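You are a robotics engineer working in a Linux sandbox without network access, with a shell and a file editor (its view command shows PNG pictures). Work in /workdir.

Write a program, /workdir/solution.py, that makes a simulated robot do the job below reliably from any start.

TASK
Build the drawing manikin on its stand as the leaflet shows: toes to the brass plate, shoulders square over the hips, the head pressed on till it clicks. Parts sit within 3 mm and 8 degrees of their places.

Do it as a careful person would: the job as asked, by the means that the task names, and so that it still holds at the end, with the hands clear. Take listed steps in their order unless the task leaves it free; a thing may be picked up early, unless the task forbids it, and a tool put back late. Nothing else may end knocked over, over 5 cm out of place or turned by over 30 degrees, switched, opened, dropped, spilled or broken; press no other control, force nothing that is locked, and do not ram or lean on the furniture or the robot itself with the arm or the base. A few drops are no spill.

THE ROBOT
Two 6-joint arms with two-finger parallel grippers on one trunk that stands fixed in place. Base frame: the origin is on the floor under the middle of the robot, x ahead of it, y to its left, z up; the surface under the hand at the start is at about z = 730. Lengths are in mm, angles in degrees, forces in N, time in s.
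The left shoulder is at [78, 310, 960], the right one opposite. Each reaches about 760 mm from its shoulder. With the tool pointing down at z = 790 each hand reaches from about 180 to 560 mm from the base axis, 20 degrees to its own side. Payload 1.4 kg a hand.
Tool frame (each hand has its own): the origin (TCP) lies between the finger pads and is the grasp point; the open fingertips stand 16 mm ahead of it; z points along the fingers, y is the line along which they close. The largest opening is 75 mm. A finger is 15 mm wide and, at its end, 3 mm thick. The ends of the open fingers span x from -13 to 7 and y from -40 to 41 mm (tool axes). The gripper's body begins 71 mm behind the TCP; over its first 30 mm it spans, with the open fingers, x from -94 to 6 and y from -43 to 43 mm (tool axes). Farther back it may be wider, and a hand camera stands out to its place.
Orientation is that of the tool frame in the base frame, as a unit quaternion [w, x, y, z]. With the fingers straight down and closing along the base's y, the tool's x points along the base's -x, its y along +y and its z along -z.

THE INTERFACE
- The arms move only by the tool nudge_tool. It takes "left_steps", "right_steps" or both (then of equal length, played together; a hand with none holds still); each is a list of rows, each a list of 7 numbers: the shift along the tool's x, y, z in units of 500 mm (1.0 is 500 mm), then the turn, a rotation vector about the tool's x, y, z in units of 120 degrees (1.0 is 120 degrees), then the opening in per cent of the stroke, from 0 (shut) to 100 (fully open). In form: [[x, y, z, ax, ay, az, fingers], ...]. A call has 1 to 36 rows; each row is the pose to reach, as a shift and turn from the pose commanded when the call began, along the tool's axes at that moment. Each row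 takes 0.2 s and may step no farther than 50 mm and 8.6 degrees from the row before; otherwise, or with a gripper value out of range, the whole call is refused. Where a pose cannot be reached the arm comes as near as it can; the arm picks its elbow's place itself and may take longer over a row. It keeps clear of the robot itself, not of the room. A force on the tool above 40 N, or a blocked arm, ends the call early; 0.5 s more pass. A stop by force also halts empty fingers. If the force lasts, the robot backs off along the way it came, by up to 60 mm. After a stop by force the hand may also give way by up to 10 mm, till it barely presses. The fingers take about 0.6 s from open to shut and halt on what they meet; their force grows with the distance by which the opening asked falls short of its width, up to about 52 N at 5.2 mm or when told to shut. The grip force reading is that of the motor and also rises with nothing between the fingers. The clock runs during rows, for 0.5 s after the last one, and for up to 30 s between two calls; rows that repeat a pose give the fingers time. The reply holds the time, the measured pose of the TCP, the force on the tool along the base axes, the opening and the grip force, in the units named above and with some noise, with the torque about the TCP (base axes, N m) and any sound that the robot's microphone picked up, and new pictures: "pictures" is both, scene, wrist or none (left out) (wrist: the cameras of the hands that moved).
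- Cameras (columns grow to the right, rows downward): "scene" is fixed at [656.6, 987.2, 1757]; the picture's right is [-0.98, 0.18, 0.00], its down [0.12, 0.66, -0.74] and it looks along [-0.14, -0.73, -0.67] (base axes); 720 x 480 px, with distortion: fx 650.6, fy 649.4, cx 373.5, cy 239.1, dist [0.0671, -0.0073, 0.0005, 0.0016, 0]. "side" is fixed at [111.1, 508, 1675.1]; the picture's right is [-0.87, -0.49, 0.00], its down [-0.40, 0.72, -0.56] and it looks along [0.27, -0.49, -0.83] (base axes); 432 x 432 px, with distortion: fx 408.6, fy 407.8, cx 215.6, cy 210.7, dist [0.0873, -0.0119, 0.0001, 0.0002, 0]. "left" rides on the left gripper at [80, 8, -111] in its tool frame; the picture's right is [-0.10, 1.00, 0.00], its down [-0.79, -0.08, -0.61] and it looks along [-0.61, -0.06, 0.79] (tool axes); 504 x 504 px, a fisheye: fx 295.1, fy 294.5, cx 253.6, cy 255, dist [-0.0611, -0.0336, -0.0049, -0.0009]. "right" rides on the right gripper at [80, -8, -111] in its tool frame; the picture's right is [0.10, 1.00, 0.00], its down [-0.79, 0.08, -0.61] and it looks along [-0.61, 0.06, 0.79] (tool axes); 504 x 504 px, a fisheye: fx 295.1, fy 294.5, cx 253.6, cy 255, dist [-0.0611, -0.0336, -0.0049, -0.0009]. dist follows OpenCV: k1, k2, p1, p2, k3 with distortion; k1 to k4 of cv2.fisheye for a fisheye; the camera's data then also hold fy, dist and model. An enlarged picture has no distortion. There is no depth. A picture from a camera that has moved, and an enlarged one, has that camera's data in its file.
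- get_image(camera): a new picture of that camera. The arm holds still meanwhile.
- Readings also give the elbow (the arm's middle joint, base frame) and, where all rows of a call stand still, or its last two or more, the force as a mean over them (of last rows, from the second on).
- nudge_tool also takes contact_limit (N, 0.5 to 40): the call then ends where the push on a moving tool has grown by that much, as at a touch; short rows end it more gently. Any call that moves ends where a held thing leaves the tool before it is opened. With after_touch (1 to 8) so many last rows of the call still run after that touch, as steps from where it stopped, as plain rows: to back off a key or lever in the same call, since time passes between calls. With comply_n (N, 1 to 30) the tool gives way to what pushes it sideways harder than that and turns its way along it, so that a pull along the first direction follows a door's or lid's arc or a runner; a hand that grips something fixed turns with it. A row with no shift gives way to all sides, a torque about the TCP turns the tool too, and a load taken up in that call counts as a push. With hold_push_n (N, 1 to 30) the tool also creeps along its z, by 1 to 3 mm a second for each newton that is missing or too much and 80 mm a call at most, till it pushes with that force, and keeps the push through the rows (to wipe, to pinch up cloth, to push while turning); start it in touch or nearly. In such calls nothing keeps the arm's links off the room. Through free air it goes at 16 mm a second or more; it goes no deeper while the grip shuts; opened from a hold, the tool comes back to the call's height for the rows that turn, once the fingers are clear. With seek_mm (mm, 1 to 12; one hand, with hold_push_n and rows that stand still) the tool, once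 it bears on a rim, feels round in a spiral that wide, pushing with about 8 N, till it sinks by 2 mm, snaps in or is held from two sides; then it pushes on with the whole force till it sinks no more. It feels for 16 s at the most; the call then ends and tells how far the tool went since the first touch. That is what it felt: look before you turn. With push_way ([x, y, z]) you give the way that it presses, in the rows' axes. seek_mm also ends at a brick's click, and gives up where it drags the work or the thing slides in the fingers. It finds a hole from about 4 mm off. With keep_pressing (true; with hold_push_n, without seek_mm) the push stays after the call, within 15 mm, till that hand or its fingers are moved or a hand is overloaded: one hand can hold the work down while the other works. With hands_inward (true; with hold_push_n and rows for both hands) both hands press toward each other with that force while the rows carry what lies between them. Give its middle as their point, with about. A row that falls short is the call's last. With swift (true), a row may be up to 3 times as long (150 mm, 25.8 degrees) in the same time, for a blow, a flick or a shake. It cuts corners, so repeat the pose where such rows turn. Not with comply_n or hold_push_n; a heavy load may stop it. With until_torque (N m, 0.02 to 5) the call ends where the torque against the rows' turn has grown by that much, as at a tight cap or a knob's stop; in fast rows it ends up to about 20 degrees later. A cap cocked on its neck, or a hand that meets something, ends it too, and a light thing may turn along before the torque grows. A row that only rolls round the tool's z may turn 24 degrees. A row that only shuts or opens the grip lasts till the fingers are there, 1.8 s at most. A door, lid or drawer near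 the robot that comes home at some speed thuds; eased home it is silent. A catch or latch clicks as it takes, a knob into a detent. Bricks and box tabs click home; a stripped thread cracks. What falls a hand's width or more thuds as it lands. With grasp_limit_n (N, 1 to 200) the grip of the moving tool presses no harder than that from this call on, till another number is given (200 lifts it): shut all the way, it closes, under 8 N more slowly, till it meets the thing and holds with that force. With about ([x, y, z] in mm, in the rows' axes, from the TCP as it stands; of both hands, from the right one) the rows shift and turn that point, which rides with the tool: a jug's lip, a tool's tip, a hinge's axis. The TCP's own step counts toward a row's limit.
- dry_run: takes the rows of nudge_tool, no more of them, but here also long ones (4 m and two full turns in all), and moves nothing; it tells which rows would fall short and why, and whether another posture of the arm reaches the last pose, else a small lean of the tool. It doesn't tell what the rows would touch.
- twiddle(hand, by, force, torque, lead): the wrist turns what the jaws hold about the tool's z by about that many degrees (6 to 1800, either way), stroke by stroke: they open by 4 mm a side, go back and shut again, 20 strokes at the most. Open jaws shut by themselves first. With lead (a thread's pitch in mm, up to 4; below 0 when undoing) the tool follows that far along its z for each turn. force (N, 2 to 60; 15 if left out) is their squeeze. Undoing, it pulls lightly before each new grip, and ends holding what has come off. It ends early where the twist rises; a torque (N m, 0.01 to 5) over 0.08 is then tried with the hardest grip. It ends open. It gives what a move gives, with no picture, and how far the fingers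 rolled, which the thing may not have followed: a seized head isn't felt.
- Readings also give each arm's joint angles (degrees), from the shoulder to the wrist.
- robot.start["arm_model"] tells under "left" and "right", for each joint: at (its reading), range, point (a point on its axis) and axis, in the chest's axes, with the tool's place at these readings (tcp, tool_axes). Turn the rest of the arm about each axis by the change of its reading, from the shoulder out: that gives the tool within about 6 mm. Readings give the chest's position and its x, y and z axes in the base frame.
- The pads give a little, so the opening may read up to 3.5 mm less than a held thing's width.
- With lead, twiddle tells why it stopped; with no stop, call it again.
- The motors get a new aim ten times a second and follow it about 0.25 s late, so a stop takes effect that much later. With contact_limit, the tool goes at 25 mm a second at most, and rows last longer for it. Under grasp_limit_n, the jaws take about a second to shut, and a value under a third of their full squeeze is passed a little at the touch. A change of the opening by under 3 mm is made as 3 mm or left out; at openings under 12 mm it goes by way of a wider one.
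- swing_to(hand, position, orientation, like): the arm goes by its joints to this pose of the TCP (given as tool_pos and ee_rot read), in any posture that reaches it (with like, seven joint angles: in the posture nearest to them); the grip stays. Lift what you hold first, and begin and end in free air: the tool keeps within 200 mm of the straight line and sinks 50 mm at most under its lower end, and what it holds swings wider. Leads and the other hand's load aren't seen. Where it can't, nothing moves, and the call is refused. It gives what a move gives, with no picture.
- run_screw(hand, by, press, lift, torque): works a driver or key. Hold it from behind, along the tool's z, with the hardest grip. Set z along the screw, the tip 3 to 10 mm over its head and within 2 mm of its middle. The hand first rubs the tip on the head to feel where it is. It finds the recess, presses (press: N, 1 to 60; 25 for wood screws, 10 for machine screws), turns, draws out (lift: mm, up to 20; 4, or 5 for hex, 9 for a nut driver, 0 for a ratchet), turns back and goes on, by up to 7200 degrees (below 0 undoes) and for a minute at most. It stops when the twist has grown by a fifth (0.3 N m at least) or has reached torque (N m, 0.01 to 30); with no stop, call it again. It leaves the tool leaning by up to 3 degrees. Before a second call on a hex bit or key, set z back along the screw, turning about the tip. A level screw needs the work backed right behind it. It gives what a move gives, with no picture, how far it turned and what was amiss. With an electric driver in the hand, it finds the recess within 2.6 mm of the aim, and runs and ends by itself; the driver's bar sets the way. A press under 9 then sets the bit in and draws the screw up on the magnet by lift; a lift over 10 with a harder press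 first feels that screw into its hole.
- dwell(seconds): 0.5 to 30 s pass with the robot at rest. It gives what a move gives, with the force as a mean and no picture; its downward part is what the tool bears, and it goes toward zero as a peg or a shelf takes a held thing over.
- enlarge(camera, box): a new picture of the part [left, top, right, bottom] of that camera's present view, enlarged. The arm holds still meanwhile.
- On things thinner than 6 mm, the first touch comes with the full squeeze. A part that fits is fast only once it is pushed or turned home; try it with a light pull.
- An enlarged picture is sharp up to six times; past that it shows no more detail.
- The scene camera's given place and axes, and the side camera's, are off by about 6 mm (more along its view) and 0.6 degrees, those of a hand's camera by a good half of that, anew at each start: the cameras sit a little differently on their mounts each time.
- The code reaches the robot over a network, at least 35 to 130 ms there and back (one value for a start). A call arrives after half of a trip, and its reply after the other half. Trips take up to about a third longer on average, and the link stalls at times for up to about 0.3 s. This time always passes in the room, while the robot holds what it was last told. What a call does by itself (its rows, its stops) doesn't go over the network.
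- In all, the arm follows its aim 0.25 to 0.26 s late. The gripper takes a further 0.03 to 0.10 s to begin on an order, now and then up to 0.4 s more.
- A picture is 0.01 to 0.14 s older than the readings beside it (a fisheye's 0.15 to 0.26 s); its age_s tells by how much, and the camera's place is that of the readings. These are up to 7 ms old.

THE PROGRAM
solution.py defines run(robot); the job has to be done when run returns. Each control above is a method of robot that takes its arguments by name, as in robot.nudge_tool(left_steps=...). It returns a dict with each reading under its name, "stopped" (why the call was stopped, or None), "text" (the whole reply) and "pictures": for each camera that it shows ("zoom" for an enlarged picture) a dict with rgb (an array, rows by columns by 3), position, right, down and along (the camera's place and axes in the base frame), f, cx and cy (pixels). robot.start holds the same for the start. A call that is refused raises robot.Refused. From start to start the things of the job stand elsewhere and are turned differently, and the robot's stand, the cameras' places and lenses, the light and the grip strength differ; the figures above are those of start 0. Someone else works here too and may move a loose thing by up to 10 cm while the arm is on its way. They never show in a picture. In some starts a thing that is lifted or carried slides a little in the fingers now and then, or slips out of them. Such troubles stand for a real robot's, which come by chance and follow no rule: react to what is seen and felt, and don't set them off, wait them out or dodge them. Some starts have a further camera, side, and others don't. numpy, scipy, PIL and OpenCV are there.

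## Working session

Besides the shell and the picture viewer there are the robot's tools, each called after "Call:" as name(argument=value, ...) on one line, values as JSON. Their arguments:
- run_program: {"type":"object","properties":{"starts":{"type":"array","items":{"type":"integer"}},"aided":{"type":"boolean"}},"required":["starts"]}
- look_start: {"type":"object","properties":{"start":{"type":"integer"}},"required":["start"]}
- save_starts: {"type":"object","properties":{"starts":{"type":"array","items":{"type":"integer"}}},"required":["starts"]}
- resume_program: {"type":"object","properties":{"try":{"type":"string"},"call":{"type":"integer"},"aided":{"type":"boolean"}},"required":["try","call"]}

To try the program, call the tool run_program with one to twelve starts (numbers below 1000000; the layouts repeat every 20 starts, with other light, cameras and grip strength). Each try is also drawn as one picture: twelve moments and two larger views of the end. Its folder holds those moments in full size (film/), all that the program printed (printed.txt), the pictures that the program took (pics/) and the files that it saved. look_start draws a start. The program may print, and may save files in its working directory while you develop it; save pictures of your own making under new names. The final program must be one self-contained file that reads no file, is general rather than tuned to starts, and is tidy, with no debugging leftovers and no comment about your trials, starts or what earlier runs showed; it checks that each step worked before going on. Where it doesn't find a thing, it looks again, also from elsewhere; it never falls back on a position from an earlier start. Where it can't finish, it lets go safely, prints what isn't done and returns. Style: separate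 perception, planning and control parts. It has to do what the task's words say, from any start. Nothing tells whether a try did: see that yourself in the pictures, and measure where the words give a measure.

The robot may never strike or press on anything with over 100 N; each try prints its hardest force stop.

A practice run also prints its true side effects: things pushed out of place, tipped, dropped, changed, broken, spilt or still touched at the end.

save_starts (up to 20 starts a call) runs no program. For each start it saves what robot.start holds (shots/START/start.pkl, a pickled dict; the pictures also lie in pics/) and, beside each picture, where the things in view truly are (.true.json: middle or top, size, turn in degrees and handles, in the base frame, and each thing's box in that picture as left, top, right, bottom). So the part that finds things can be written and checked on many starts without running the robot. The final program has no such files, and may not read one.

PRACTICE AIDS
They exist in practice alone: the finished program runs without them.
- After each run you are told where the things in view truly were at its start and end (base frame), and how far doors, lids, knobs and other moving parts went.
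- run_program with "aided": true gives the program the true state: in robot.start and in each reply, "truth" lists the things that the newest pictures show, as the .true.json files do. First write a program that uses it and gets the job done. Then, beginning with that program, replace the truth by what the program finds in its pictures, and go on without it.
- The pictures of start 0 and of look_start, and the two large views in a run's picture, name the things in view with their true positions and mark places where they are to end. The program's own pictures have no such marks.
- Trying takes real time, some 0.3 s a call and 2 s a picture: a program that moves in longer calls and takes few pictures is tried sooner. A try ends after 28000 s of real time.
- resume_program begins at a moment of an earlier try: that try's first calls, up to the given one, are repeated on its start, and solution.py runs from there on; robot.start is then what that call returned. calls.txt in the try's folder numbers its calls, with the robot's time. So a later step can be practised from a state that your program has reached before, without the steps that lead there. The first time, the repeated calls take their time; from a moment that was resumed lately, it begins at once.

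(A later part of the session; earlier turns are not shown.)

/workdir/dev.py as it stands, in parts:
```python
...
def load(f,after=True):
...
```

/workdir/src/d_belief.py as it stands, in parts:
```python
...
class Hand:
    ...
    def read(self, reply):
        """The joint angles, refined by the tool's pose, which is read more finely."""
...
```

```bash
cd /workdir && cat src/d_belief.py; cat devlib.py devrun.py dev.py build.sh t25.py t2.py
```

```text
# ======================================================================================
# Perception 2: one Kalman filter over the parts' poses and the errors of arms and cameras.
# ======================================================================================


class Node:
    """A frame that hangs on a parent: at its rest pose, but for an error that the filter estimates."""

    size = 6

    def __init__(self, parent=None, rest=np.eye(4), shape=None):
        self.parent, self.rest, self.shape = parent, rest, shape
        self.span = slice(0, 0)

    def local(self, error):
        """The pose on the parent, and how it moves with the error."""
        if not len(error):
            return self.rest, np.zeros((6, 0))
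        return self.rest @ frame(error[:3], error[3:]), np.eye(6)


class Wrist(Node):
    """The tool as the joints give it, each of them off by an offset and by its sag under load."""

    size = 12

    def __init__(self, linkage):
        super().__init__()
        self.linkage, self.joints = linkage, linkage.zero

    def local(self, error):
        load = self.linkage.load(self.joints)
        joints = self.joints + error[:6] + error[6:] * load
        T = self.linkage.pose(joints)
        J = np.kron(np.eye(2), T[:3, :3].T) @ self.linkage.jacobian(joints)
        return T, np.c_[J, J * load]


class Belief:
    def __init__(self):
        self.nodes, self.state, self.spread = [], np.zeros(0), np.zeros((0, 0))

    def add(self, node, doubt=None):
        """Takes a node in; without a doubt (standard deviations of its error) it is rigid on its parent."""
        if doubt is not None:
            node.span = slice(len(self.state), len(self.state) + node.size)
            self.state = np.pad(self.state, (0, node.size))
            self.spread = np.pad(self.spread, (0, node.size))
            self.spread[node.span, node.span] = np.diag(np.square(doubt))
        self.nodes.append(node)
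        self.refresh()
        return node

    def remove(self, node):
        self.nodes.remove(node)
        self.state = np.delete(self.state, node.span)
        self.spread = np.delete(np.delete(self.spread, node.span, 0), node.span, 1)
        for other in self.nodes:
            if other.span.start > node.span.start:
                other.span = slice(other.span.start - node.size, other.span.stop - node.size)
        self.refresh()

    @property
    def bodies(self):
        return [node for node in self.nodes if node.shape is not None]

    def refresh(self):
        """Gives each node its pose in the base frame, and its slope: how that moves with the state."""
        done = set()

        def settle(node):
            if node in done:
                return
            done.add(node)
            local, own = node.local(self.state[node.span])
            node.pose, node.slope = local, np.zeros((6, len(self.state)))
            if node.parent is not None:
                settle(node.parent)
                node.pose, node.slope = node.parent.pose @ local, adjoint(inv(local)) @ node.parent.slope
            node.slope[:, node.span] += own

        for each in self.nodes:
            settle(each)

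    def fade(self, node, doubt, keep=0.0):
        """Keeps only a share of what is known of a node's error, and tops its doubt up again."""
        keep = np.broadcast_to(keep, node.size)
        self.state[node.span] *= keep
        self.spread[node.span] *= keep[:, None]
        self.spread[:, node.span] *= keep
        self.spread[node.span, node.span] += np.diag((1 - keep ** 2) * np.square(doubt))
        self.refresh()

    def blur(self, node, doubt):
        """Allows for a motion of the node that was not seen."""
        self.spread[node.span, node.span] += np.diag(np.square(doubt))

    def hang(self, node, parent, rest, doubt):
        node.parent, node.rest = parent, rest
        self.fade(node, doubt)

    def save(self):
        return self.state.copy(), self.spread.copy()

    def restore(self, saved):
        self.state, self.spread = saved[0].copy(), saved[1].copy()
        self.refresh()

    def relative(self, node, other):
        """How a node moves with the state as seen from another, in its own axes."""
        return node.slope - adjoint(inv(node.pose) @ other.pose) @ other.slope

    def doubt(self, node, other):
        slope = self.relative(node, other)
        return np.sqrt(np.abs(np.diag(slope @ self.spread @ slope.T)))

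    def fit(self, views, wanted, rounds=5):
        """Lays the wanted bodies' outlines on the pictures' edges; tells how well each of them matches."""
        start, prior = self.state.copy(), self.spread
        for turn in range(rounds):
            found = [contour for view in views for contour in contours(view, self.bodies, wanted)]
            for contour in found:
                rows = contour.motion()[1] @ self.relative(contour.body, contour.view.camera)
                play = 3 * np.sqrt(np.quantile(((rows @ prior) * rows).sum(1), 0.8))
                shift = contour.best_shift(min(play, 70)) if turn == 0 and play > 7 else (0, 0)
                contour.seek(int(max(3, min(play + 2, 14) * 0.72 ** turn)), shift)
                contour.offset = ((contour.edge - contour.uv - shift) * contour.normal).sum(1)
            for _ in range(3):
                H, g = np.zeros_like(prior), np.zeros_like(start)
                for contour in found:
                    slope = self.relative(contour.body, contour.view.camera)
                    information, pull = evidence(contour)
                    H += slope.T @ information @ slope
                    g += slope.T @ pull
                spread = np.linalg.solve(np.eye(len(start)) + prior @ H, prior)
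                self.state = start + spread @ (g + H @ (self.state - start))
                self.refresh()
                for contour in found:
                    contour.offset = ((contour.edge - contour.motion()[0]) * contour.normal).sum(1)
        self.spread = (spread + spread.T) / 2
        return {body: match([contour for contour in found if contour.body is body]) for body in wanted}


def evidence(contour):
    """What a contour's edges tell about a small motion of its body, as information and pull.

    Stray edges count little, and so do errors that the whole outline shares: a shift or a swelling.
    """
    uv, rows = contour.motion()
    offset = ((contour.edge - uv) * contour.normal).sum(1)
    pixels_per_mm = np.median(norm(rows[:, :3]))
    noise = max(np.hypot(0.35, 0.1 * pixels_per_mm), (contour.reach - 2) / 4)
    weight = contour.clear / (1 + (contour.offset / (1.5 * noise)) ** 2) / noise ** 2 * min(1, 2 / pixels_per_mm)
    rows = np.c_[rows, contour.normal, contour.material != STEEL, contour.material == STEEL]
    H, g = rows.T @ (rows * weight[:, None]), rows.T @ (weight * offset)
    shared = np.hypot([0.1, 0.1, 0.2, 0.5], np.array([0.04, 0.04, 0.05, 0.1]) * pixels_per_mm)
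    lean = H[:6, 6:] @ inv(H[6:, 6:] + np.diag(shared ** -2.0))
    return H[:6, :6] - lean @ H[6:, :6], g[:6] - lean @ g[6:]


def match(found):
    """The share of a body's outline that lies on clear edges; little if little of it is in view."""
    hits = [np.zeros(0)]
    for contour in found:
        near = np.abs(contour.offset) < max(1.5, 0.5 * np.median(norm(contour.motion()[1][:, :3])))
        hits.append((ramp(contour.clear, 0, 0.45) * near)[(contour.material != STEEL) & ~contour.merged])
    hits = np.concatenate(hits)
    return hits.sum() / max(len(hits), 20)


ON_BOARD = np.array([1, 1, 0.1, 0.1, 0.1, 2])
FOUND = np.array([30, 30, 0.1, 0.1, 0.1, 12])
LET_GO = np.array([0.4, 0.4, 3, 1.5, 1.5, 4])
JOSTLED = np.array([0.08, 0.08, 0.05, 0.25, 0.25, 0.6])
IN_HAND = np.array([1.5, 1.5, 1.5, 2.5, 2.5, 2.5])
TOOL_PLAY = np.array([0.7, 0.7, 0.7, 0.25, 0.25, 0.25])
FALLEN = 55  # the tilt from which a part counts as lying


class Part(Node):
    def __init__(self, kind, parent, rest):
        super().__init__(parent, rest, kind.shape)
        self.kind = kind

    def unsure(self, doubt):
        """A doubt that is meant for an upright part, as it fits this one; a round part shows no turn."""
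        pose = self.parent.pose @ self.rest
        if tilt(pose) > FALLEN:
            doubt = np.maximum(doubt, min(doubt.max(), 2))
            doubt = np.sqrt(np.kron(np.eye(2), pose[:3, :3].T ** 2) @ doubt ** 2)
        return doubt * [1, 1, 1, 1, 1, self.kind.period > 0]


class Hand:
    """Where one arm's tool, fingers and camera truly are.

    The readings are the motors'. Pulled by their command, they run ahead of the links: by the gears' flex,
    and in the first joint, which no weight bears on, by its backlash.
    """

    FLEX = np.array([0.055, 0.055, 0.025, 0.03, 0.08, 0.08])
    BACKLASH = 0.15
    TAUT = 0.12

    def __init__(self, belief, start, side):
        self.belief, self.side = belief, side
        self.linkage = Linkage(start, side)
        picture = start["pictures"][side]
        self.lens = Lens(picture)
        self.grey = chroma(picture["rgb"][440:500, 200:300].reshape(-1, 3).mean(0))
        self.wrist = belief.add(Wrist(self.linkage), [1, 1, 1, 1.5, 1.5, 1.5, 0, 0.08, 0.2, 0.5, 0.5, 0])
        self.tool = belief.add(Node(self.wrist, shape=PALM), TOOL_PLAY)
        self.fingers = [belief.add(Node(self.tool, shape=shape)) for shape in FINGERS.values()]
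        self.wrist.joints = self.command = self.read(start)
        mount = inv(self.linkage.pose(self.joints)) @ camera_frame(picture)
        self.camera = belief.add(Node(self.tool, mount), [3, 3, 3, 0.35, 0.35, 0.35])
        self.held = None
        self.outward = 1 if side == "left" else -1
        self.home = self.linkage.solve(frame((340, 290 * self.outward, 1020)) @ turned(Y, 150), self.joints)[0]
        self.take(start)

    @property
    def joints(self):
        return self.wrist.joints

    def read(self, reply):
        """The joint angles, refined by the tool's pose, which is read more finely."""
        coarse = np.array(reply[self.side + "_joint angles"])[Linkage.MOVING]
        T = frame(reply[self.side + "_tool_pos"])
        T[:3, :3] = Rotation.from_quat(np.roll(reply[self.side + "_ee_rot"], -1)).as_matrix()
        weight = 1 / np.array([0.04] * 3 + [0.04] * 3)
        J = self.linkage.jacobian(coarse) * weight[:, None]
        error = difference(self.linkage.pose(coarse), T) * weight
        return coarse + np.linalg.solve(J.T @ J + np.eye(6) / 0.03 ** 2, J.T @ error)

    def take(self, reply):
        """Follows the readings of a reply."""
        motors = self.read(reply)
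        self.pull = self.command - motors
        joints = motors - self.FLEX * self.pull
        if abs(self.pull[0]) > self.TAUT:
            joints[0] -= self.BACKLASH * np.sign(self.pull[0])
        else:
            joints[0] = np.clip(self.joints[0], joints[0] - self.BACKLASH, joints[0] + self.BACKLASH)
        travel = np.abs(joints - self.joints).max()
        self.wrist.joints = joints
        self.width = reply[self.side + "_gripper_width"]
        for finger, side in zip(self.fingers, FINGERS):
            finger.rest = moved(Y, side * self.width / 2)
        self.belief.fade(self.tool, TOOL_PLAY, np.exp(-max(travel - 0.3, 0) / 30))

    def command_for(self, joints, pull):
        """The command that pulls so hard at links that stand at these angles."""
        command = joints + pull * (1 + self.FLEX)
        command[..., 0] += self.BACKLASH * np.clip(pull[0] / self.TAUT, -1, 1)
        return command

    def true_joints(self, joints):
        error = self.belief.state[self.wrist.span]
        return joints + error[:6] + error[6:] * self.linkage.load(joints)

    def tool_at(self, joints):
        return self.linkage.pose(self.true_joints(joints)) @ inv(self.wrist.pose) @ self.tool.pose

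    def tool_for(self, seat, height=0.0):
        """Where the tool is when the held part is that high over a seat."""
        return seat @ moved(Z, height) @ inv(self.held.pose) @ self.tool.pose

    def carried(self):
        """Points on what the hand holds, in the tool's frame."""
        if self.held is None:
            return np.zeros((0, 3))
        return apply(inv(self.tool.pose) @ self.held.pose, self.held.shape.skin)

    def solve(self, goal, seed):
        """The joint readings at which the tool truly is at the goal, and by how much they miss it."""
        joints, miss = self.linkage.solve(goal @ inv(self.tool.pose) @ self.wrist.pose, self.true_joints(seed))
        return 2 * joints - self.true_joints(joints), miss

    def view(self, picture):
        return View(picture, self.camera, self.grey)

    def frame_around(self, points, margin):
        """The square of the camera's picture that holds these points."""
        uv = self.lens.project(apply(inv(self.camera.pose), points))
        low, high = np.clip(uv.min(0), 40, self.lens.size - 40), np.clip(uv.max(0), 40, self.lens.size - 40)
        half = np.clip((high - low).max() / 2 + margin, 42, 190)
        middle = np.clip((low + high) / 2, half, self.lens.size - half)
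        return [int(value) for value in np.r_[middle - half, middle + half]]


PLACES=[(SHIN,555,136),(THIGH,555,199),(UPPER_ARM,455,136),(FOREARM,455,201),(HAND,455,266),(HIPS,555,276),(WAIST,373,171),(SHIN,555,-94),(THIGH,555,-157),(UPPER_ARM,455,-94),(FOREARM,455,-159),(HAND,455,-224),(CHEST,555,-264),(HEAD,373,-129),(STAND,520,21)]
def overlay(view,found,scale=2,gain=1.3):
    im=cv2.resize(np.clip(view.rgb[:,:,::-1]*gain,0,255).astype(np.uint8),None,fx=scale,fy=scale,interpolation=cv2.INTER_CUBIC)
    for c in found:
        if c.view is not view: continue
        uv=c.motion()[0]
        for u,cl,off in zip(uv,c.clear,c.offset):
            col=(0,0,255) if cl<.3 else (0,255,255) if abs(off)>1.5 else (0,255,0)
            cv2.circle(im,tuple(np.round(((u+.5)*scale-.5)*8).astype(int)),9,col,-1,cv2.LINE_AA,3)
    return im
def known(W):
    W.board.rest=moved(Z,742); W.belief.fade(W.board,[0,0,2,0,0,0])
    for k,x,y in PLACES: W.add(k,frame((x,y,0)),2*ON_BOARD)
    W.low=np.array([373,-264.]); W.high=np.array([555,276.])
    return W.parts
def angles(T):
    z=T[:3,2]; return round(np.degrees(np.arctan2(z[1],z[0]))),round(np.degrees(np.arccos(-z[2])))
FOUNDC=[]
_match=match
def match(found): FOUNDC.extend(found); return _match(found)
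_fit0=Belief.fit
def _fit1(self,*a,**k):
    FOUNDC.clear(); r=_fit0(self,*a,**k); self.found=list(FOUNDC); return r
Belief.fit=_fit1
import pickle,time,os,traceback,builtins
np.set_printoptions(precision=2,suppress=True,linewidth=250)
DEV=dict(n=0,world=None,t=0,W=[],L=[],t0=time.time())
def log(*a):
    with open('log.txt','a') as f: builtins.print(*a,file=f)
_fit=Belief.fit; _view=Hand.view; _take=Arm.take; _winit=World.__init__
def winit(self,start): DEV['world']=self; _winit(self,start)
World.__init__=winit
def view(self,picture):
    v=_view(self,picture); v.picture=picture; v.side=self.side; return v
Hand.view=view
def take(self,reply):
    DEV['last']=reply; DEV['t']=reply.get('time_s',DEV.get('t')); s=self.hand.side
    if reply.get('stopped'): log('   STOPPED',DEV['t'],reply['stopped'])
    for l in reply.get('text','').splitlines():
        if not l.strip().startswith(('left','right','time_s','chest','head pan','stops so')): log('   TEXT',DEV['t'],l[:250])
    r=_take(self,reply)
    DEV['W'].append((DEV['t'],s,self.hand.joints,self.hand.pull,reply[s+'_wrist_force'],reply[s+'_ft_torque'],self.hand.width))
    return r
Arm.take=take
def fit(self,views,wanted,*a,**k):
    if DEV.get('quiet'): return _fit(self,views,wanted,*a,**k)
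    n=DEV['n']=DEV['n']+1; self.found=None
    os.makedirs('d',exist_ok=True)
    pics=[dict(v.picture,rgb=cv2.imencode('.png',v.picture['rgb'])[1],side=v.side) for v in views]
    before=devstate(DEV['world']); idx=[self.nodes.index(w) for w in wanted]
    m=_fit(self,views,wanted,*a,**k)
    pickle.dump((before,idx,pics,devstate(DEV['world'])),open(f'd/{n:03d}.pkl','wb'))
    cv2.imwrite(f'd/{n:03d}.jpg',np.hstack([overlay(v,self.found,1.5) for v in views]),[cv2.IMWRITE_JPEG_QUALITY,85])
    DEV['m']=m
    log(f"      fit {n} t={DEV.get('t')}",' '.join(f"{getattr(getattr(b,'kind',0),'name','f')}:{x:.2f}" for b,x in m.items() if x>.15))
    return m
Belief.fit=fit
def devstate(W):
    B=W.belief; ix=lambda n:None if n is None or n not in B.nodes else B.nodes.index(n)
    return dict(state=B.state.copy(),spread=B.spread.astype(np.float32),nodes=[(ix(n.parent),n.rest,n.span,getattr(getattr(n,'kind',0),'name',None),getattr(n,'joints',None),n.pose) for n in B.nodes],hands=[(h.width,ix(h.held),h.grey) for h in W.hands],low=W.low,high=W.high,pegs=W.pegs)
class Spy:
    def __init__(s,r): s.r=r; s.start=r.start; s.Refused=r.Refused
    def __getattr__(s,n):
        f=getattr(s.r,n)
        def g(**k):
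            t=time.time(); r=f(**k); e=DEV.setdefault('T',{}).setdefault(n,[0,0]); e[0]+=1; e[1]+=time.time()-t; DEV['calls']=DEV.get('calls',0)+1
            if r.get('truth'): DEV['truth']=r['truth']
            return r
        return g
def truth(part):
    t=DEV.get('truth') or []
    if isinstance(t,dict): t=t.get('things',t)
    t=[x for x in t if x['name'].endswith('manikin '+part.kind.name)]
    if not t: return ''
    x=min(t,key=lambda x:norm(x['centre']-apply(part.pose,part.shape.middle))); return (x['centre'],x['yaw'],x['tilt'])
def wrapm(cls,name,fmt):
    f=getattr(cls,name,None)
    if f is None: return
    def g(self,*a,**k):
        try: r=f(self,*a,**k)
        except Exception as e:
            log(f'  !{name}',type(e).__name__,e); raise
        log(f'  {name}',f"t={DEV['t']} c={DEV.get('calls')}",*fmt(self,r,*a,**k)); return r
    setattr(cls,name,g)
F=lambda h:DEV['last'][h.side+'_wrist_force']
def savew(): pickle.dump((DEV['W'],DEV['L']),open('W.pkl','wb'))
wrapm(Eyes,'measure_at',lambda s,r,slot,part,*a:(slot.name,r,'gap',round(r[2]-slot.pin,1),'m',round(DEV['m'][part],2),'lean',(origin(slot.target())-origin(slot.ideal())).round(1),'own',s.belief.state[part.span].round(1),truth(part)))
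wrapm(Builder,'take_hold',lambda s,r,h,part,w:(h.side,'width',h.width,w,DEV['last'][h.side+'_finger_force']))
wrapm(Builder,'pick',lambda s,r,h,part,st:(angles(st.grasp),'off',origin(inv(st.grasp)@inv(part.pose)@h.tool.pose),'inhand',s.belief.state[part.span],'m',round(DEV['m'][part],2),truth(part)))
wrapm(Builder,'bring',lambda s,r,h,slot:(angles(r.grasp),round(r.cost,1),h.joints.round(0),'watch',angles(s.world.other(h).tool.pose)))
wrapm(Builder,'fill',lambda s,r,slot:('=====',slot.name,'real',round(time.time()-DEV['t0']),'cpu',round(time.process_time()),savew()))
for n in ('fetch','mount','recover','engage','lower','set_down','put_away'): wrapm(Builder,n,lambda *a,**k:())
wrapm(Eyes,'survey',lambda s,r,*a,**k:([k.name for k in s.missing()],'board',origin(s.world.board.pose)[2].round(1),[(p.kind.name,*origin(p.pose).round().astype(int)[:2].tolist(),round(heading(p.pose))) for p in s.world.parts if p.parent is s.world.board]))
wrapm(Eyes,'identify',lambda s,r,h,kinds,pts,f:(pts.mean(0).round(),' '.join(f'{k.name}:{x:.2f}' for x,k,_ in DEV['g'][:3]),len(s.world.parts)))
_guesses=Search.guesses
def guesses(self,*a,**k): DEV['g']=_guesses(self,*a,**k); return DEV['g']
Search.guesses=guesses
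wrapm(Arm,'creep',lambda s,r,p,g,*a,**k:(g-apply(s.hand.tool.pose,p),))
wrapm(Arm,'press',lambda s,r,t,p,f:(f,F(s.hand),r[s.hand.side+'_ft_torque'],apply(s.hand.tool.pose,p),s.hand.pull))
_follow=Arm.follow
def follow(self,postures,spacing=26):
    j0=self.hand.joints; lead=self.lead.copy(); r=_follow(self,postures,spacing)
    DEV['L'].append((DEV['t'],self.hand.side,j0,np.array(postures),self.hand.joints,lead,spacing,False,self.hand.linkage.load(self.hand.joints)))
    return r
Arm.follow=follow
wrapm(Builder,'let_go',lambda s,r,h,slot,*a:('IDEAL',slot.name,[(x.name[:7],twist(inv(x.ideal())@(x.part or s.part).pose).round(1).tolist()) for x in s.slots if x is slot or (x.part and x.name in('hips','chest'))]))
wrapm(Eyes,'inspect',lambda s,r,*a:([x.name for x in r],[angles(h.tool.pose) for h in s.world.hands]))
_regain=Arm.regain
def regain(self,reply):
    log('   STOPPED',reply['time_s'],reply['stopped'],reply[self.hand.side+'_gripper_width'],[l for l in reply['text'].splitlines() if 'heard' in l]); return _regain(self,reply)
Arm.regain=regain
_rec=recognise
def recognise(*a,**k):
    DEV['quiet']=1; r=_rec(*a,**k); DEV['quiet']=0; return r
_run=run
def run(robot):
    try: _run(Spy(robot))
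    except Exception: print(traceback.format_exc()[-600:]); log(traceback.format_exc())
    savew()
import glob,pickle,os,sys,json,time,copy
for f in sorted(glob.glob('/workdir/src/*.py')): exec(compile(open(f).read(),f,'exec'))
from mont import mont
np.set_printoptions(precision=2,suppress=True,linewidth=200)
exec(open('/workdir/devlib.py').read())
KINDS={k.name:k for k in (STAND,SHIN,THIGH,HIPS,WAIST,CHEST,HEAD,UPPER_ARM,FOREARM,HAND)}
_starts={}
def load(f,after=True):
    before,idx,pics,aft=pickle.load(open(f,'rb')); S=aft if after else before
    sf=os.path.dirname(f)+'/../start.pkl'
    if not os.path.exists(sf): sf=f"shots/{int(f.split('_start')[1].split('/')[0])%20}/start.pkl"
    if sf not in _starts: _starts[sf]=pickle.load(open(sf,'rb'))
    W=World(_starts[sf]); B=W.belief
    for n in S['nodes'][len(B.nodes):]:
        p=Part(KINDS[n[3]],None,n[1]); B.nodes.append(p); W.parts.append(p)
    for node,n in zip(B.nodes,S['nodes']):
        node.parent=None if n[0] is None else B.nodes[n[0]]; node.rest=n[1]; node.span=n[2]
        if n[4] is not None: node.joints=n[4]
    B.state=S['state'].copy(); B.spread=S['spread'].astype(float); B.refresh()
    for h,(w,held,g) in zip(W.hands,S['hands']): h.width=w; h.held=None if held is None else B.nodes[held]; h.grey=g
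    W.pegs=S.get('pegs',W.pegs); W.low=S.get('low',np.array([373,-264.])); W.high=S.get('high',np.array([555,276.]))
    V=[]
    for p in pics:
        p=dict(p,rgb=cv2.imdecode(p['rgb'],1)); v=W.hands[p['side']=='right'].view(p); v.side=p['side']; V.append(v)
    return W,V,[B.nodes[i] for i in idx]
#!/bin/bash
# usage: build.sh experiment.py
cd /workdir; cat src/*.py devlib.py devrun.py "$@" > solution.py; python3 -m py_compile solution.py
exec(open('dev.py').read())
st=pickle.load(open('shots/1/start.pkl','rb'))
W=World(st); P=known(W); B=W.belief; W.fence()
for h in W.hands: h.wrist.joints=h.home
B.refresh(); stand,slots=leaflet(); stand.part=P[-1]
rng=np.random.default_rng(int(sys.argv[1]))
for n,slot in enumerate(slots):
    goal=slot.ideal(); part=min(W.loose(slot.kind),key=lambda p:norm(origin(p.pose)-origin(goal)))
    L=part.kind.lying(10); home=origin(part.rest).copy()
    for k in range(2 if len(L) else 0):
        while True:
            rest=L[rng.integers(len(L))]; c=apply(rest,part.shape.middle)*[1,1,0]
            at=home+rng.normal(0,50,3)*[1,1,0]
            rest=frame(at-c)@rest
            pts=apply(W.board.pose@rest,part.shape.skin)
            if 380<at[0]<580 and abs(at[1])<280 and Room(W,W.hands[0],without=[part]).things.query(pts)[0].min()>8: break
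        part.rest=rest; B.refresh(); t=time.time(); d=rest[:3,2]
        msg=f"{slot.name:16s} {at[:2].round()} pin->{np.degrees(np.arctan2(d[1],d[0])):.0f} "
        try:
            h,s=plan_mounting(W,part,part.pose,slot); msg+=f'direct {h.side} {angles(s.grasp)} {s.cost:.1f}'
        except Trouble:
            try: pose,h,s=plan_detour(W,part,slot); msg+=f'detour {h.side} {angles(s.grasp)} {s.cost:.1f} to {origin(pose).round()} {pose[:3,2].round(1)}'
            except Trouble: msg+='FAIL'
        print(msg,round(time.time()-t),flush=True)
    c=slot.carrier(); B.hang(part,c,inv(c.pose)@goal,LET_GO); slot.part=part
for g in (slots[:4],slots[4:8],slots[8:]):
    spot,sight=np.mean([outline(s.part).mean(0) for s in g],0),None
    for h in W.hands:
        q=plan_watch(W,h,spot,sight,ignore=W.parts); plan_route(W,h,q); h.wrist.joints=q; B.refresh(); sight=spot-origin(h.camera.pose); print(angles(h.tool.pose),norm(sight))
exec(open('dev.py').read())
st=pickle.load(open('shots/1/start.pkl','rb'))
W=World(st); P=known(W); B=W.belief; W.fence()
for h in W.hands: h.wrist.joints=h.home
B.refresh(); stand,slots=leaflet(); stand.part=P[-1]
for slot in slots:
    goal=slot.ideal(); part=min(W.loose(slot.kind),key=lambda p:norm(origin(p.pose)-origin(goal)))
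    t=time.time()
    try:
        h,pick=plan_mounting(W,part,part.pose,slot)
        B.hang(part,h.tool,inv(pick.grasp),part.unsure(IN_HAND)); h.held=part; h.width=pick.width-1; spin,place=plan_placing(W,h,goal,slot.approach()); h.held=None; h.width=75
        print(part.kind.name,h.side,'pick',angles(pick.grasp),origin(pick.grasp).round(0),pick.opening,pick.way.round(0),round(pick.cost,1),pick.joints.round(0),'\n     place',angles(place.grasp),place.opening,place.way.round(0),round(place.cost,1),place.joints.round(0),round(time.time()-t,1))
        t=time.time(); o=W.other(h); spot=origin(goal@moved(Z,slot.pin)); cam=origin(goal@place.grasp@h.camera.rest)
        q=plan_watch(W,o,spot,spot-cam,(place.joints,30,np.zeros((0,3))),[part]+[b.part for b,_ in slot.seats]); T=o.tool_at(q)
        print('     watch',angles(T),round(norm(origin(T@o.camera.rest)-spot)),'cross',round(np.degrees(np.arccos(unit(spot-cam)@unit(spot-origin(T@o.camera.rest))))),q.round(0),round(time.time()-t,1))
    except Trouble as e: print(part.kind.name,e)
    c=slot.carrier(); B.hang(part,c,inv(c.pose)@goal,part.unsure(LET_GO)); slot.part=part
```

```bash
cd /workdir && grep -n "===== *hips\|===== hips\|===== waist" runs/026_start26/log.txt; awk '/===== hips/{f=1} f' runs/026_start26/log.txt | cut -c1-220 | head -90; cat runs/026_start26/printed.txt; cat t9.py; cat t17.py
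```

```text
208:  fill t=1443.0 c=466 ===== hips real 1018 cpu 87 None
  fill t=1443.0 c=466 ===== hips real 1018 cpu 87 None
      fit 100 t=1452.0 upper arm:0.96 hand:0.92 forearm:0.96 thigh:0.35 shin:0.75 stand:0.34 head:1.00 hand:0.80 shin:0.70 upper arm:0.65 chest:0.35 forearm:0.60 f:0.96 f:0.85
      fit 101 t=1452.0 upper arm:0.97
      fit 102 t=1452.0 upper arm:0.97
      fit 103 t=1452.0 upper arm:0.97
  !pick Trouble the waist is not where it was
  !fetch Trouble the waist is not where it was
  recover t=1458.6 c=472
      fit 104 t=1461.6 upper arm:0.96 hand:0.95 forearm:0.80 thigh:0.80 shin:0.75 hips:0.40 stand:0.80 head:0.60 hand:0.85 shin:0.95 thigh:0.95 upper arm:0.86 chest:0.83 forearm:0.70 f:0.96 f:0.89
      fit 105 t=1468.8 upper arm:0.95 hand:0.47 forearm:0.75 thigh:0.85 shin:0.91 hips:0.78 stand:0.77 head:0.88 hand:0.90 shin:0.85 thigh:0.95 upper arm:1.00 chest:0.95 forearm:0.85 f:0.89 f:0.95
      fit 106 t=1476.2 upper arm:0.96 hand:0.90 forearm:0.80 thigh:1.00 shin:0.70 hips:0.93 stand:0.78 shin:0.70 thigh:0.83 upper arm:0.91 chest:0.50 forearm:0.60 f:0.95 f:0.88
      fit 107 t=1476.2 waist:0.97
  identify t=1476.2 c=479 [333. 255. 753.] waist:0.86 head:0.57 head:0.52 15
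  survey t=1489.9 c=481 [] board 744.5 [('upper arm', 441, 139, 0), ('hand', 440, 269, 1), ('forearm', 441, 204, 0), ('stand', 506, 24, 0), ('head', 360, -126, 0), ('hand', 443, -221, 0), ('upper arm', 442, -91, 0), ('ch
      fit 108 t=1497.0 upper arm:1.00 hand:1.00 forearm:0.90 thigh:0.95 shin:0.85 hips:1.00 stand:0.68 shin:0.94 thigh:0.90 waist:1.00 f:0.93 f:0.88
      fit 109 t=1497.0 waist:1.00
      fit 110 t=1505.2 waist:0.20
      fit 111 t=1505.2 waist:0.19
      fit 112 t=1505.2 waist:0.20
  !pick Trouble the waist is not where it was
  !fetch Trouble the waist is not where it was
  recover t=1513.1 c=492
      fit 113 t=1515.9 upper arm:0.87 hand:0.90 forearm:0.80 thigh:0.93 shin:0.65 hips:0.85 stand:0.81 head:0.50 hand:0.75 shin:0.85 thigh:1.00 upper arm:1.00 chest:0.87 forearm:0.70 f:0.96 f:0.88
      fit 114 t=1523.9 upper arm:0.95 hand:0.36 forearm:0.70 thigh:0.90 shin:1.00 hips:0.88 stand:0.68 head:0.88 hand:0.95 shin:0.75 thigh:1.00 upper arm:1.00 chest:1.00 forearm:0.85 f:0.89 f:0.91
      fit 115 t=1529.4 upper arm:0.86 hand:0.85 forearm:0.70 thigh:0.97 shin:0.45 hips:1.00 stand:0.78 shin:0.65 thigh:1.00 upper arm:0.92 chest:0.30 forearm:0.40 f:0.94 f:0.88
      fit 116 t=1529.4 waist:0.95
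  identify t=1529.4 c=499 [334. 255. 753.] waist:0.83 head:0.55 head:0.54 15
  survey t=1541.8 c=501 [] board 744.5 [('upper arm', 442, 139, 0), ('hand', 441, 269, 1), ('forearm', 441, 204, 0), ('stand', 507, 24, 0), ('head', 361, -126, 0), ('hand', 443, -221, 0), ('upper arm', 442, -91, 0), ('ch
      fit 117 t=1550.3 upper arm:1.00 hand:0.97 forearm:0.90 thigh:0.85 shin:0.89 hips:1.00 stand:0.69 shin:0.94 thigh:0.90 waist:1.00 f:0.91 f:0.88
      fit 118 t=1550.3 waist:1.00
      fit 119 t=1558.5 waist:1.00
      fit 120 t=1563.4 waist:1.00
      fit 121 t=1568.6 
      fit 122 t=1568.6 waist:1.00
      fit 123 t=1573.4 waist:1.00
      fit 124 t=1578.2 waist:1.00
      fit 125 t=1583.2 waist:1.00
      fit 126 t=1588.0 waist:1.00
      fit 127 t=1592.8 waist:1.00
  !pick Trouble the fingers do not come to stand around the waist
  !fetch Trouble the fingers do not come to stand around the waist
  recover t=1604.3 c=534
  put_away t=1604.3 c=534
  recover t=1611.8 c=538
      fit 128 t=1614.8 upper arm:0.83 hand:0.85 forearm:0.85 thigh:0.96 shin:0.60 hips:0.65 stand:0.78 head:0.55 hand:0.80 shin:0.85 thigh:1.00 upper arm:0.95 chest:0.75 forearm:0.75 f:0.96 f:0.86
      fit 129 t=1622.9 upper arm:0.90 hand:0.34 forearm:0.75 thigh:0.85 shin:0.96 hips:0.79 stand:0.72 head:0.92 hand:0.90 shin:0.85 thigh:1.00 upper arm:1.00 chest:0.98 forearm:0.80 f:0.89 f:0.91
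      fit 130 t=1628.4 upper arm:0.91 hand:0.90 forearm:0.65 thigh:0.97 shin:0.50 hips:1.00 stand:0.78 shin:0.70 thigh:0.86 upper arm:0.91 chest:0.25 forearm:0.40 f:0.94 f:0.88
      fit 131 t=1628.4 waist:0.97
  identify t=1628.4 c=545 [334. 255. 755.] waist:0.83 head:0.53 head:0.48 15
  survey t=1641.1 c=547 [] board 745.6 [('upper arm', 442, 139, 0), ('hand', 441, 269, 1), ('forearm', 442, 204, 0), ('stand', 507, 24, 0), ('head', 361, -126, 0), ('hand', 443, -221, 0), ('upper arm', 443, -91, 0), ('ch
      fit 132 t=1649.3 upper arm:1.00 hand:0.94 forearm:0.95 thigh:0.85 shin:0.80 hips:1.00 stand:0.71 shin:0.97 thigh:0.90 waist:1.00 f:0.93 f:0.88
      fit 133 t=1649.3 waist:1.00
      fit 134 t=1657.1 waist:1.00
      fit 135 t=1662.0 waist:0.17
      fit 136 t=1662.0 waist:1.00
      fit 137 t=1667.1 
      fit 138 t=1667.1 waist:1.00
      fit 139 t=1671.7 waist:1.00
      fit 140 t=1676.5 waist:1.00
      fit 141 t=1681.3 waist:1.00
      fit 142 t=1686.0 waist:1.00
      fit 143 t=1690.9 waist:1.00
  !pick Trouble the fingers do not come to stand around the waist
  !fetch Trouble the fingers do not come to stand around the waist
  recover t=1702.5 c=580
      fit 144 t=1705.5 upper arm:0.91 hand:0.95 forearm:0.80 thigh:0.96 shin:0.60 hips:0.60 stand:0.79 head:0.50 hand:0.75 shin:0.80 thigh:1.00 upper arm:0.95 chest:0.88 forearm:0.70 f:0.96 f:0.86
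      fit 145 t=1713.5 upper arm:0.95 hand:0.36 forearm:0.75 thigh:0.85 shin:0.92 hips:0.74 stand:0.72 head:0.92 hand:0.90 shin:0.85 thigh:0.95 upper arm:1.00 chest:0.98 forearm:0.80 f:0.89 f:0.91
      fit 146 t=1720.7 upper arm:0.80 hand:0.85 forearm:0.65 thigh:0.94 shin:0.55 hips:1.00 stand:0.73 shin:0.60 thigh:1.00 upper arm:0.86 chest:0.30 forearm:0.40 f:0.95 f:0.88
      fit 147 t=1720.7 waist:0.96
  identify t=1720.7 c=587 [334. 255. 755.] waist:0.84 head:0.53 head:0.49 15
  survey t=1734.0 c=589 [] board 746.1 [('upper arm', 442, 139, 0), ('hand', 441, 269, 1), ('forearm', 442, 204, 0), ('stand', 507, 25, 0), ('head', 361, -126, 0), ('hand', 443, -221, 0), ('upper arm', 443, -91, 0), ('ch
      fit 148 t=1741.5 upper arm:1.00 hand:1.00 forearm:0.75 thigh:0.95 shin:0.82 hips:1.00 stand:0.74 shin:0.97 thigh:0.95 waist:1.00 f:0.93 f:0.88
      fit 149 t=1741.5 
      fit 150 t=1741.5 waist:1.00
      fit 151 t=1749.2 
      fit 152 t=1749.2 waist:0.21
      fit 153 t=1749.2 waist:0.19
  !pick Trouble the waist is not where it was
  !fetch Trouble the waist is not where it was
  recover t=1757.2 c=600
      fit 154 t=1760.3 upper arm:0.91 hand:0.85 forearm:0.80 thigh:1.00 shin:0.65 hips:0.55 stand:0.79 head:0.55 hand:0.85 shin:0.85 thigh:1.00 upper arm:1.00 chest:0.90 forearm:0.70 f:0.96 f:0.88
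      fit 155 t=1768.3 upper arm:0.90 hand:0.52 forearm:0.75 thigh:0.95 shin:0.96 hips:0.76 stand:0.72 head:0.92 hand:1.00 shin:0.75 thigh:0.96 upper arm:0.96 chest:0.96 forearm:0.80 f:0.89 f:0.92
      fit 156 t=1776.0 upper arm:0.86 hand:0.90 forearm:0.75 thigh:1.00 shin:0.60 hips:0.97 stand:0.78 shin:0.50 thigh:0.96 upper arm:0.96 chest:0.35 forearm:0.40 f:0.95 f:0.88
      fit 157 t=1776.0 waist:0.95
  identify t=1776.0 c=607 [334. 255. 755.] waist:0.82 head:0.54 head:0.49 15
  survey t=1788.3 c=609 [] board 745.8 [('upper arm', 442, 139, 0), ('hand', 442, 269, 1), ('forearm', 442, 204, 0), ('stand', 508, 24, 0), ('head', 361, -126, 0), ('hand', 444, -221, 0), ('upper arm', 443, -91, 0), ('ch
      fit 158 t=1796.0 upper arm:1.00 hand:0.97 forearm:0.90 thigh:1.00 shin:0.85 hips:1.00 stand:0.70 shin:0.97 thigh:0.87 waist:1.00 f:0.90 f:0.88
      fit 159 t=1796.0 
      fit 160 t=1796.0 waist:1.00
      fit 161 t=1803.9 waist:0.19
waist: the waist is not where it was
waist: the waist is not where it was
waist: the fingers do not come to stand around the waist
waist: the fingers do not come to stand around the waist
waist: the waist is not where it was
waist: the waist is not where it was
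Stopped: the waist could not be put on.
Not done: waist, chest, head, right upper arm, left upper arm, right forearm, left forearm, right hand, left hand
exec(open('dev.py').read())
d,a,b=sys.argv[1],float(sys.argv[2]),float(sys.argv[3])
st=pickle.load(open('shots/2/start.pkl','rb')); Wd=World(st); H={h.side:h for h in Wd.hands}
W,L=pickle.load(open(d+'/W.pkl','rb')); last=None
for t,s,j,p,f,tq,w in W:
    if a<t<b:
        tau=-(H[s].linkage.jacobian(j).T@np.r_[np.array(f)/RAD/1000,tq])
        print(round(t,1),s[0],j[1:5],'pull',p[1:5],'d',(j-last)[1:4] if last is not None else '','tau',tau[1:4]); last=j
exec(open('dev.py').read())
d,a,b=sys.argv[1],float(sys.argv[2]),float(sys.argv[3])
st=pickle.load(open('shots/2/start.pkl','rb')); Wd=World(st); H={h.side:h for h in Wd.hands}
W,L=pickle.load(open(d+'/W.pkl','rb')); last=None
for t,s,j,p,f,tq,w in W:
    if a<t<b:
        G=-inv(H[s].linkage.jacobian(j).T)[:3]*RAD*1000*Arm.FELT; fold=G@Arm.FOLD
        e=(f-G@p)@fold/(fold@fold)
        print(round(t,1),s[0],j[1:4],'pull',p[1:4],'d',(j-last)[1:4] if last is not None else '','e %.2f real3 %.2f'%(e,e+p[2]),f,tq); last=j
```

```bash
cd /workdir && cat > t26.py <<'E'
exec(open('dev.py').read())
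d,a,b=sys.argv[1],float(sys.argv[2]),float(sys.argv[3])
W,L=pickle.load(open(d+'/W.pkl','rb')); last=None
for t,s,j,p,f,tq,w in W:
    if a<t<b: print(round(t,1),s[0],j,'pull',p,f,w)
E
python3 t26.py runs/026_start26 1540 1600; cat mont.py; python3 -c "
import cv2,numpy as np
ims=[cv2.resize(cv2.imread(f'runs/026_start26/d/{n:03d}.jpg'),(500,500)) for n in (108,109,110,119,120,122)]
cv2.imwrite('v/a.png',np.vstack([np.hstack(ims[:3]),np.hstack(ims[3:])]))"
```

```text
1541.8 r [  2.49 -15.98 111.33  54.51  91.49   2.23] pull [-0.23  0.28 -0.06 -0.05 -0.23 -0.08] [0.1, 0.1, 1.2] 47.9
1546.4 l [ 3.99 -4.97 97.09 61.76 93.5   2.43] pull [ -1.42 -10.22  13.88  -7.09  -2.14  -0.35] [2.1, -0.3, 0.6] 53.5
1550.3 l [ 23.39 -10.11 156.98  -1.54 112.13  28.11] pull [  3.66  -0.42   8.47 -10.86   3.82   4.89] [2.6, -0.5, -1.0] 53.5
1554.2 l [ 18.64   2.93 156.17 -17.71 111.9   25.08] pull [  2.26   4.51   7.4  -12.89   1.07   2.69] [-1.8, -0.7, 2.0] 53.5
1557.7 l [ 18.11   7.45 155.62 -22.31 111.06  24.21] pull [  2.13   5.15   6.98 -13.15   1.01   2.33] [-1.7, -0.1, 2.0] 53.5
1558.5 l [ 17.01   7.34 148.35 -14.54 110.59  22.31] pull [ 1.24  0.1   7.08 -7.54  0.43  1.75] [2.0, -1.0, -3.4] 53.5
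1562.5 l [ 17.26   8.04 154.76 -22.   110.56  23.06] pull [  2.18   4.63   7.03 -12.88   0.91   2.68] [-0.5, 0.7, 1.6] 53.5
1563.4 l [ 16.35   8.07 147.36 -13.12 110.18  21.27] pull [ 1.05 -0.03  7.22 -8.63  0.35  1.66] [-0.1, -0.9, -4.3] 53.5
1567.8 l [ 17.26   7.97 155.9  -22.56 110.36  23.08] pull [  2.21   5.08   7.18 -13.61   1.05   2.62] [0.5, 0.2, 1.2] 53.5
1568.6 l [ 16.24   7.86 148.64 -14.77 109.96  21.35] pull [ 1.17  0.11  7.09 -7.57  0.37  1.6 ] [1.1, -0.6, -3.8] 53.5
1572.5 l [ 16.77   7.97 154.39 -21.31 110.    22.91] pull [  2.29   4.65   6.94 -12.91   1.19   2.52] [-1.0, 0.6, 2.6] 53.5
1573.4 l [ 15.83   7.98 146.97 -13.54 109.68  21.17] pull [ 1.09 -0.    7.24 -7.55  0.3   1.61] [1.5, -0.9, -2.7] 53.5
1577.3 l [ 16.92   8.15 154.29 -21.47 109.7   22.89] pull [  2.06   4.44   6.98 -12.66   1.37   2.46] [-1.0, 1.2, 1.3] 53.5
1578.2 l [ 16.24   8.27 146.99 -13.86 109.52  21.39] pull [ 0.84 -0.12  7.12 -7.38  0.16  1.39] [0.4, -1.2, -2.4] 53.5
1582.3 l [ 17.11   8.18 154.81 -21.78 109.84  23.38] pull [  2.08   4.75   6.93 -13.     1.35   2.23] [-1.0, 1.1, 2.2] 53.5
1583.2 l [ 16.16   8.32 147.37 -14.06 109.49  21.65] pull [ 1.1  -0.13  7.26 -7.5   0.33  1.61] [1.1, -1.7, -3.2] 53.5
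1587.1 l [ 16.99   8.28 154.97 -21.92 109.63  23.12] pull [  2.15   4.5    6.57 -12.52   1.52   2.43] [-1.7, 2.1, -0.8] 53.5
1588.0 l [ 16.05   8.25 147.57 -14.04 109.29  21.4 ] pull [ 1.09  0.02  7.22 -7.65  0.32  1.59] [1.6, -1.1, -3.7] 53.5
1591.9 l [ 17.12   8.27 154.79 -21.5  109.83  23.19] pull [  1.98   4.34   6.71 -12.66   1.28   2.33] [-1.8, 0.2, -0.4] 53.5
1592.8 l [ 16.22   8.29 147.39 -13.72 109.6   21.41] pull [ 1.04 -0.02  7.22 -7.55  0.21  1.65] [1.0, -1.6, -2.5] 53.5
1596.7 l [ 17.11   8.38 154.17 -21.12 109.67  23.21] pull [  1.87   3.86   6.62 -12.12   1.4    2.15] [-1.1, 1.3, -0.7] 53.5
1599.5 l [ 21.15  -8.31 148.28   6.41 111.28  26.17] pull [ 2.43 -3.02  7.9  -7.43  1.77  2.53] [-1.8, 1.8, -2.5] 53.5
import sys,cv2,numpy as np
def mont(ims,out,n=3,h=504,names=None):
    L=[]
    for i,im in enumerate(ims):
        nm=names[i] if names else None
        if isinstance(im,str): nm=im.split('/')[-1]; im=cv2.imread(im)
        s=h/max(im.shape[:2]); im=cv2.resize(im,None,fx=s,fy=s,interpolation=cv2.INTER_AREA if s<1 else cv2.INTER_CUBIC)
        c=np.zeros((h,h,3),np.uint8); c[:im.shape[0],:im.shape[1]]=im[:h,:h]
        if nm: cv2.putText(c,nm,(3,14),0,0.5,(0,255,255),1)
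        L.append(c)
    while len(L)%n: L.append(np.zeros_like(L[0]))
    cv2.imwrite(out,np.vstack([np.hstack(L[i:i+n]) for i in range(0,len(L),n)]))
if __name__=='__main__':
    mont(sys.argv[3:],'/workdir/v/m.png',int(sys.argv[1]),int(sys.argv[2]))
```

View /workdir/v/a.png

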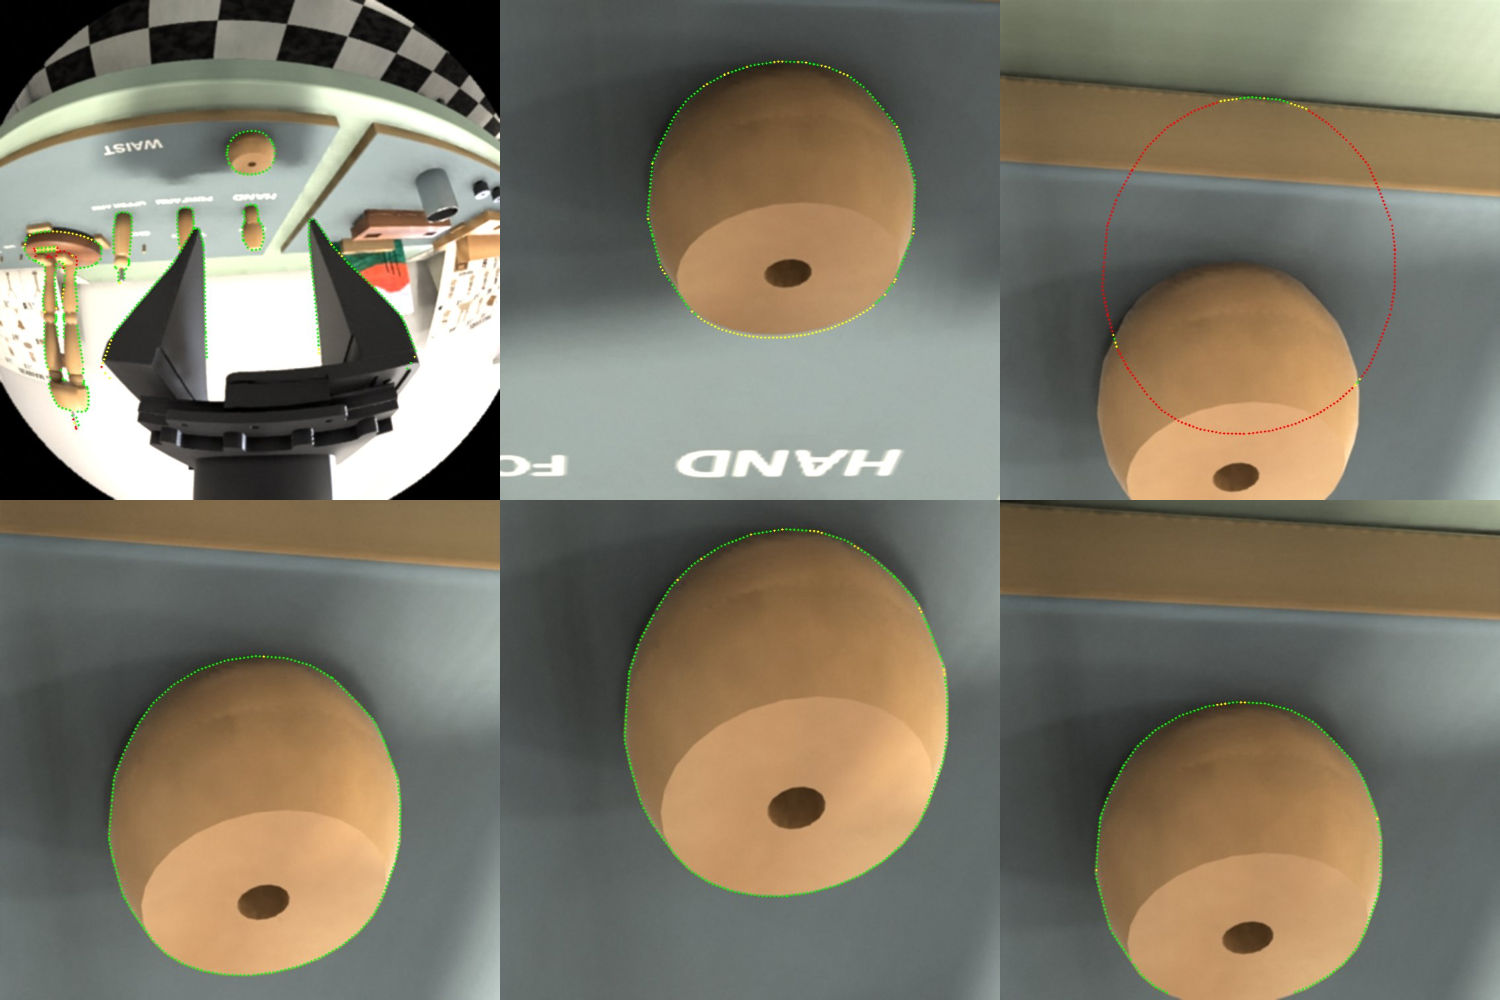

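```bash
cd /workdir && python3 t26.py runs/026_start26 1435 1547 | grep ' l '; grep -n "TEXT" runs/026_start26/log.txt | cut -c1-260 | head -20; sed -n '466,495p' runs/026_start26/calls.txt | cut -c1-250
```

```text
1443.0 l [  2.61 -15.47 110.89  54.    92.28   2.87] pull [-0.11 -0.27  0.41  0.44 -1.02 -0.76] [0.8, -1.1, 0.9] 74.6
1448.5 l [  2.61 -15.49 110.95  54.02  92.2    2.71] pull [-0.11 -0.25  0.35  0.42 -0.94 -0.61] [1.7, -0.7, 2.1] 53.5
1452.0 l [ 18.89  -3.29 161.66 -23.56  82.12  -9.03] pull [ 0.28  0.16  0.19 -0.16 -0.05 -0.06] [0.0, 1.3, 0.6] 53.5
1458.6 l [  2.73 -15.8  112.11  53.33  90.96   1.87] pull [-0.22  0.05 -0.78  1.1   0.21  0.17] [-1.4, 0.2, -1.9] 53.5
1461.6 l [ 29.66  -8.4  113.63  43.9  102.94  24.85] pull [-0.15  0.34  0.27 -0.44  0.67  0.3 ] [-0.1, 0.3, 0.8] 53.5
1476.2 l [ 36.11   4.15  95.8   62.31 110.26  57.03] pull [ 0.03  0.79 -1.17  1.25  0.75  0.57] [-2.7, 2.7, -2.6] 53.5
1487.3 l [  2.56 -15.47 111.12  54.73  92.09   2.6 ] pull [-0.06 -0.27  0.18 -0.27 -0.84 -0.5 ] [1.7, -0.9, 1.5] 53.5
1494.3 l [  2.54 -15.48 111.16  54.75  92.05   2.6 ] pull [-0.04 -0.26  0.15 -0.28 -0.8  -0.5 ] [1.9, -0.2, 0.2] 53.5
1497.0 l [ 23.22 -11.61 156.4   -0.05 111.91  27.85] pull [  3.9    0.6    9.35 -12.08   4.     5.2 ] [-0.5, 0.4, 4.2] 53.5
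1500.8 l [ 19.18   1.13 158.14 -18.1  112.02  26.12] pull [  2.36   5.12   7.64 -13.68   1.3    2.48] [-1.4, -1.3, 2.0] 53.5
1504.4 l [ 18.4    5.63 157.67 -22.57 111.65  25.01] pull [  2.39   5.89   7.25 -14.08   0.73   2.22] [-0.1, 0.7, 2.5] 53.5
1505.2 l [ 17.31   5.5  150.27 -14.63 111.21  23.24] pull [ 1.24  0.12  7.21 -7.71  0.41  1.63] [1.4, -1.4, -4.1] 53.5
1508.7 l [ 20.94  -7.5  141.55  11.42 112.71  25.67] pull [ 2.5  -4.62  9.75 -7.07  1.71  2.77] [2.7, 0.2, -0.7] 53.5
1511.5 l [ 3.46 -5.15 97.16 60.46 92.64  1.66] pull [ -1.31 -10.05  13.81  -5.81  -1.35   0.36] [3.4, -1.3, 1.9] 53.5
1515.9 l [ 27.23   0.3  101.85  49.39 101.78  22.14] pull [ 2.27 -8.02 11.78 -5.72  1.77  2.88] [1.3, -1.2, -0.1] 53.5
1529.4 l [ 33.39  13.52  80.62  70.14 108.88  53.07] pull [ 2.28 -8.1  13.77 -6.2   1.92  4.17] [-0.4, 0.0, 0.6] 53.5
1539.2 l [ 4.   -4.97 97.07 61.75 93.51  2.5 ] pull [ -1.43 -10.22  13.9   -7.08  -2.15  -0.41] [1.0, -1.1, 1.6] 53.5
1546.4 l [ 3.99 -4.97 97.09 61.76 93.5   2.43] pull [ -1.42 -10.22  13.88  -7.09  -2.14  -0.35] [2.1, -0.3, 0.6] 53.5
466 1443.0 s nudge_tool
467 1448.5 s nudge_tool
468 1452.0 s nudge_tool
469 1452.1 s get_image
470 1452.7 s enlarge
471 1454.7 s nudge_tool
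472 1458.6 s nudge_tool
473 1461.6 s nudge_tool
474 1461.7 s get_image
475 1468.8 s nudge_tool
476 1468.9 s get_image
477 1476.2 s nudge_tool
478 1476.3 s get_image
479 1482.5 s enlarge
480 1487.3 s nudge_tool
481 1489.9 s nudge_tool
482 1494.3 s nudge_tool
483 1497.0 s nudge_tool
484 1497.1 s get_image
485 1497.6 s enlarge
486 1500.8 s nudge_tool
487 1504.4 s nudge_tool
488 1505.2 s nudge_tool
489 1505.4 s enlarge
490 1508.7 s nudge_tool
491 1511.5 s nudge_tool
492 1513.1 s nudge_tool
493 1515.9 s nudge_tool
494 1516.0 s get_image
495 1523.9 s nudge_tool
```

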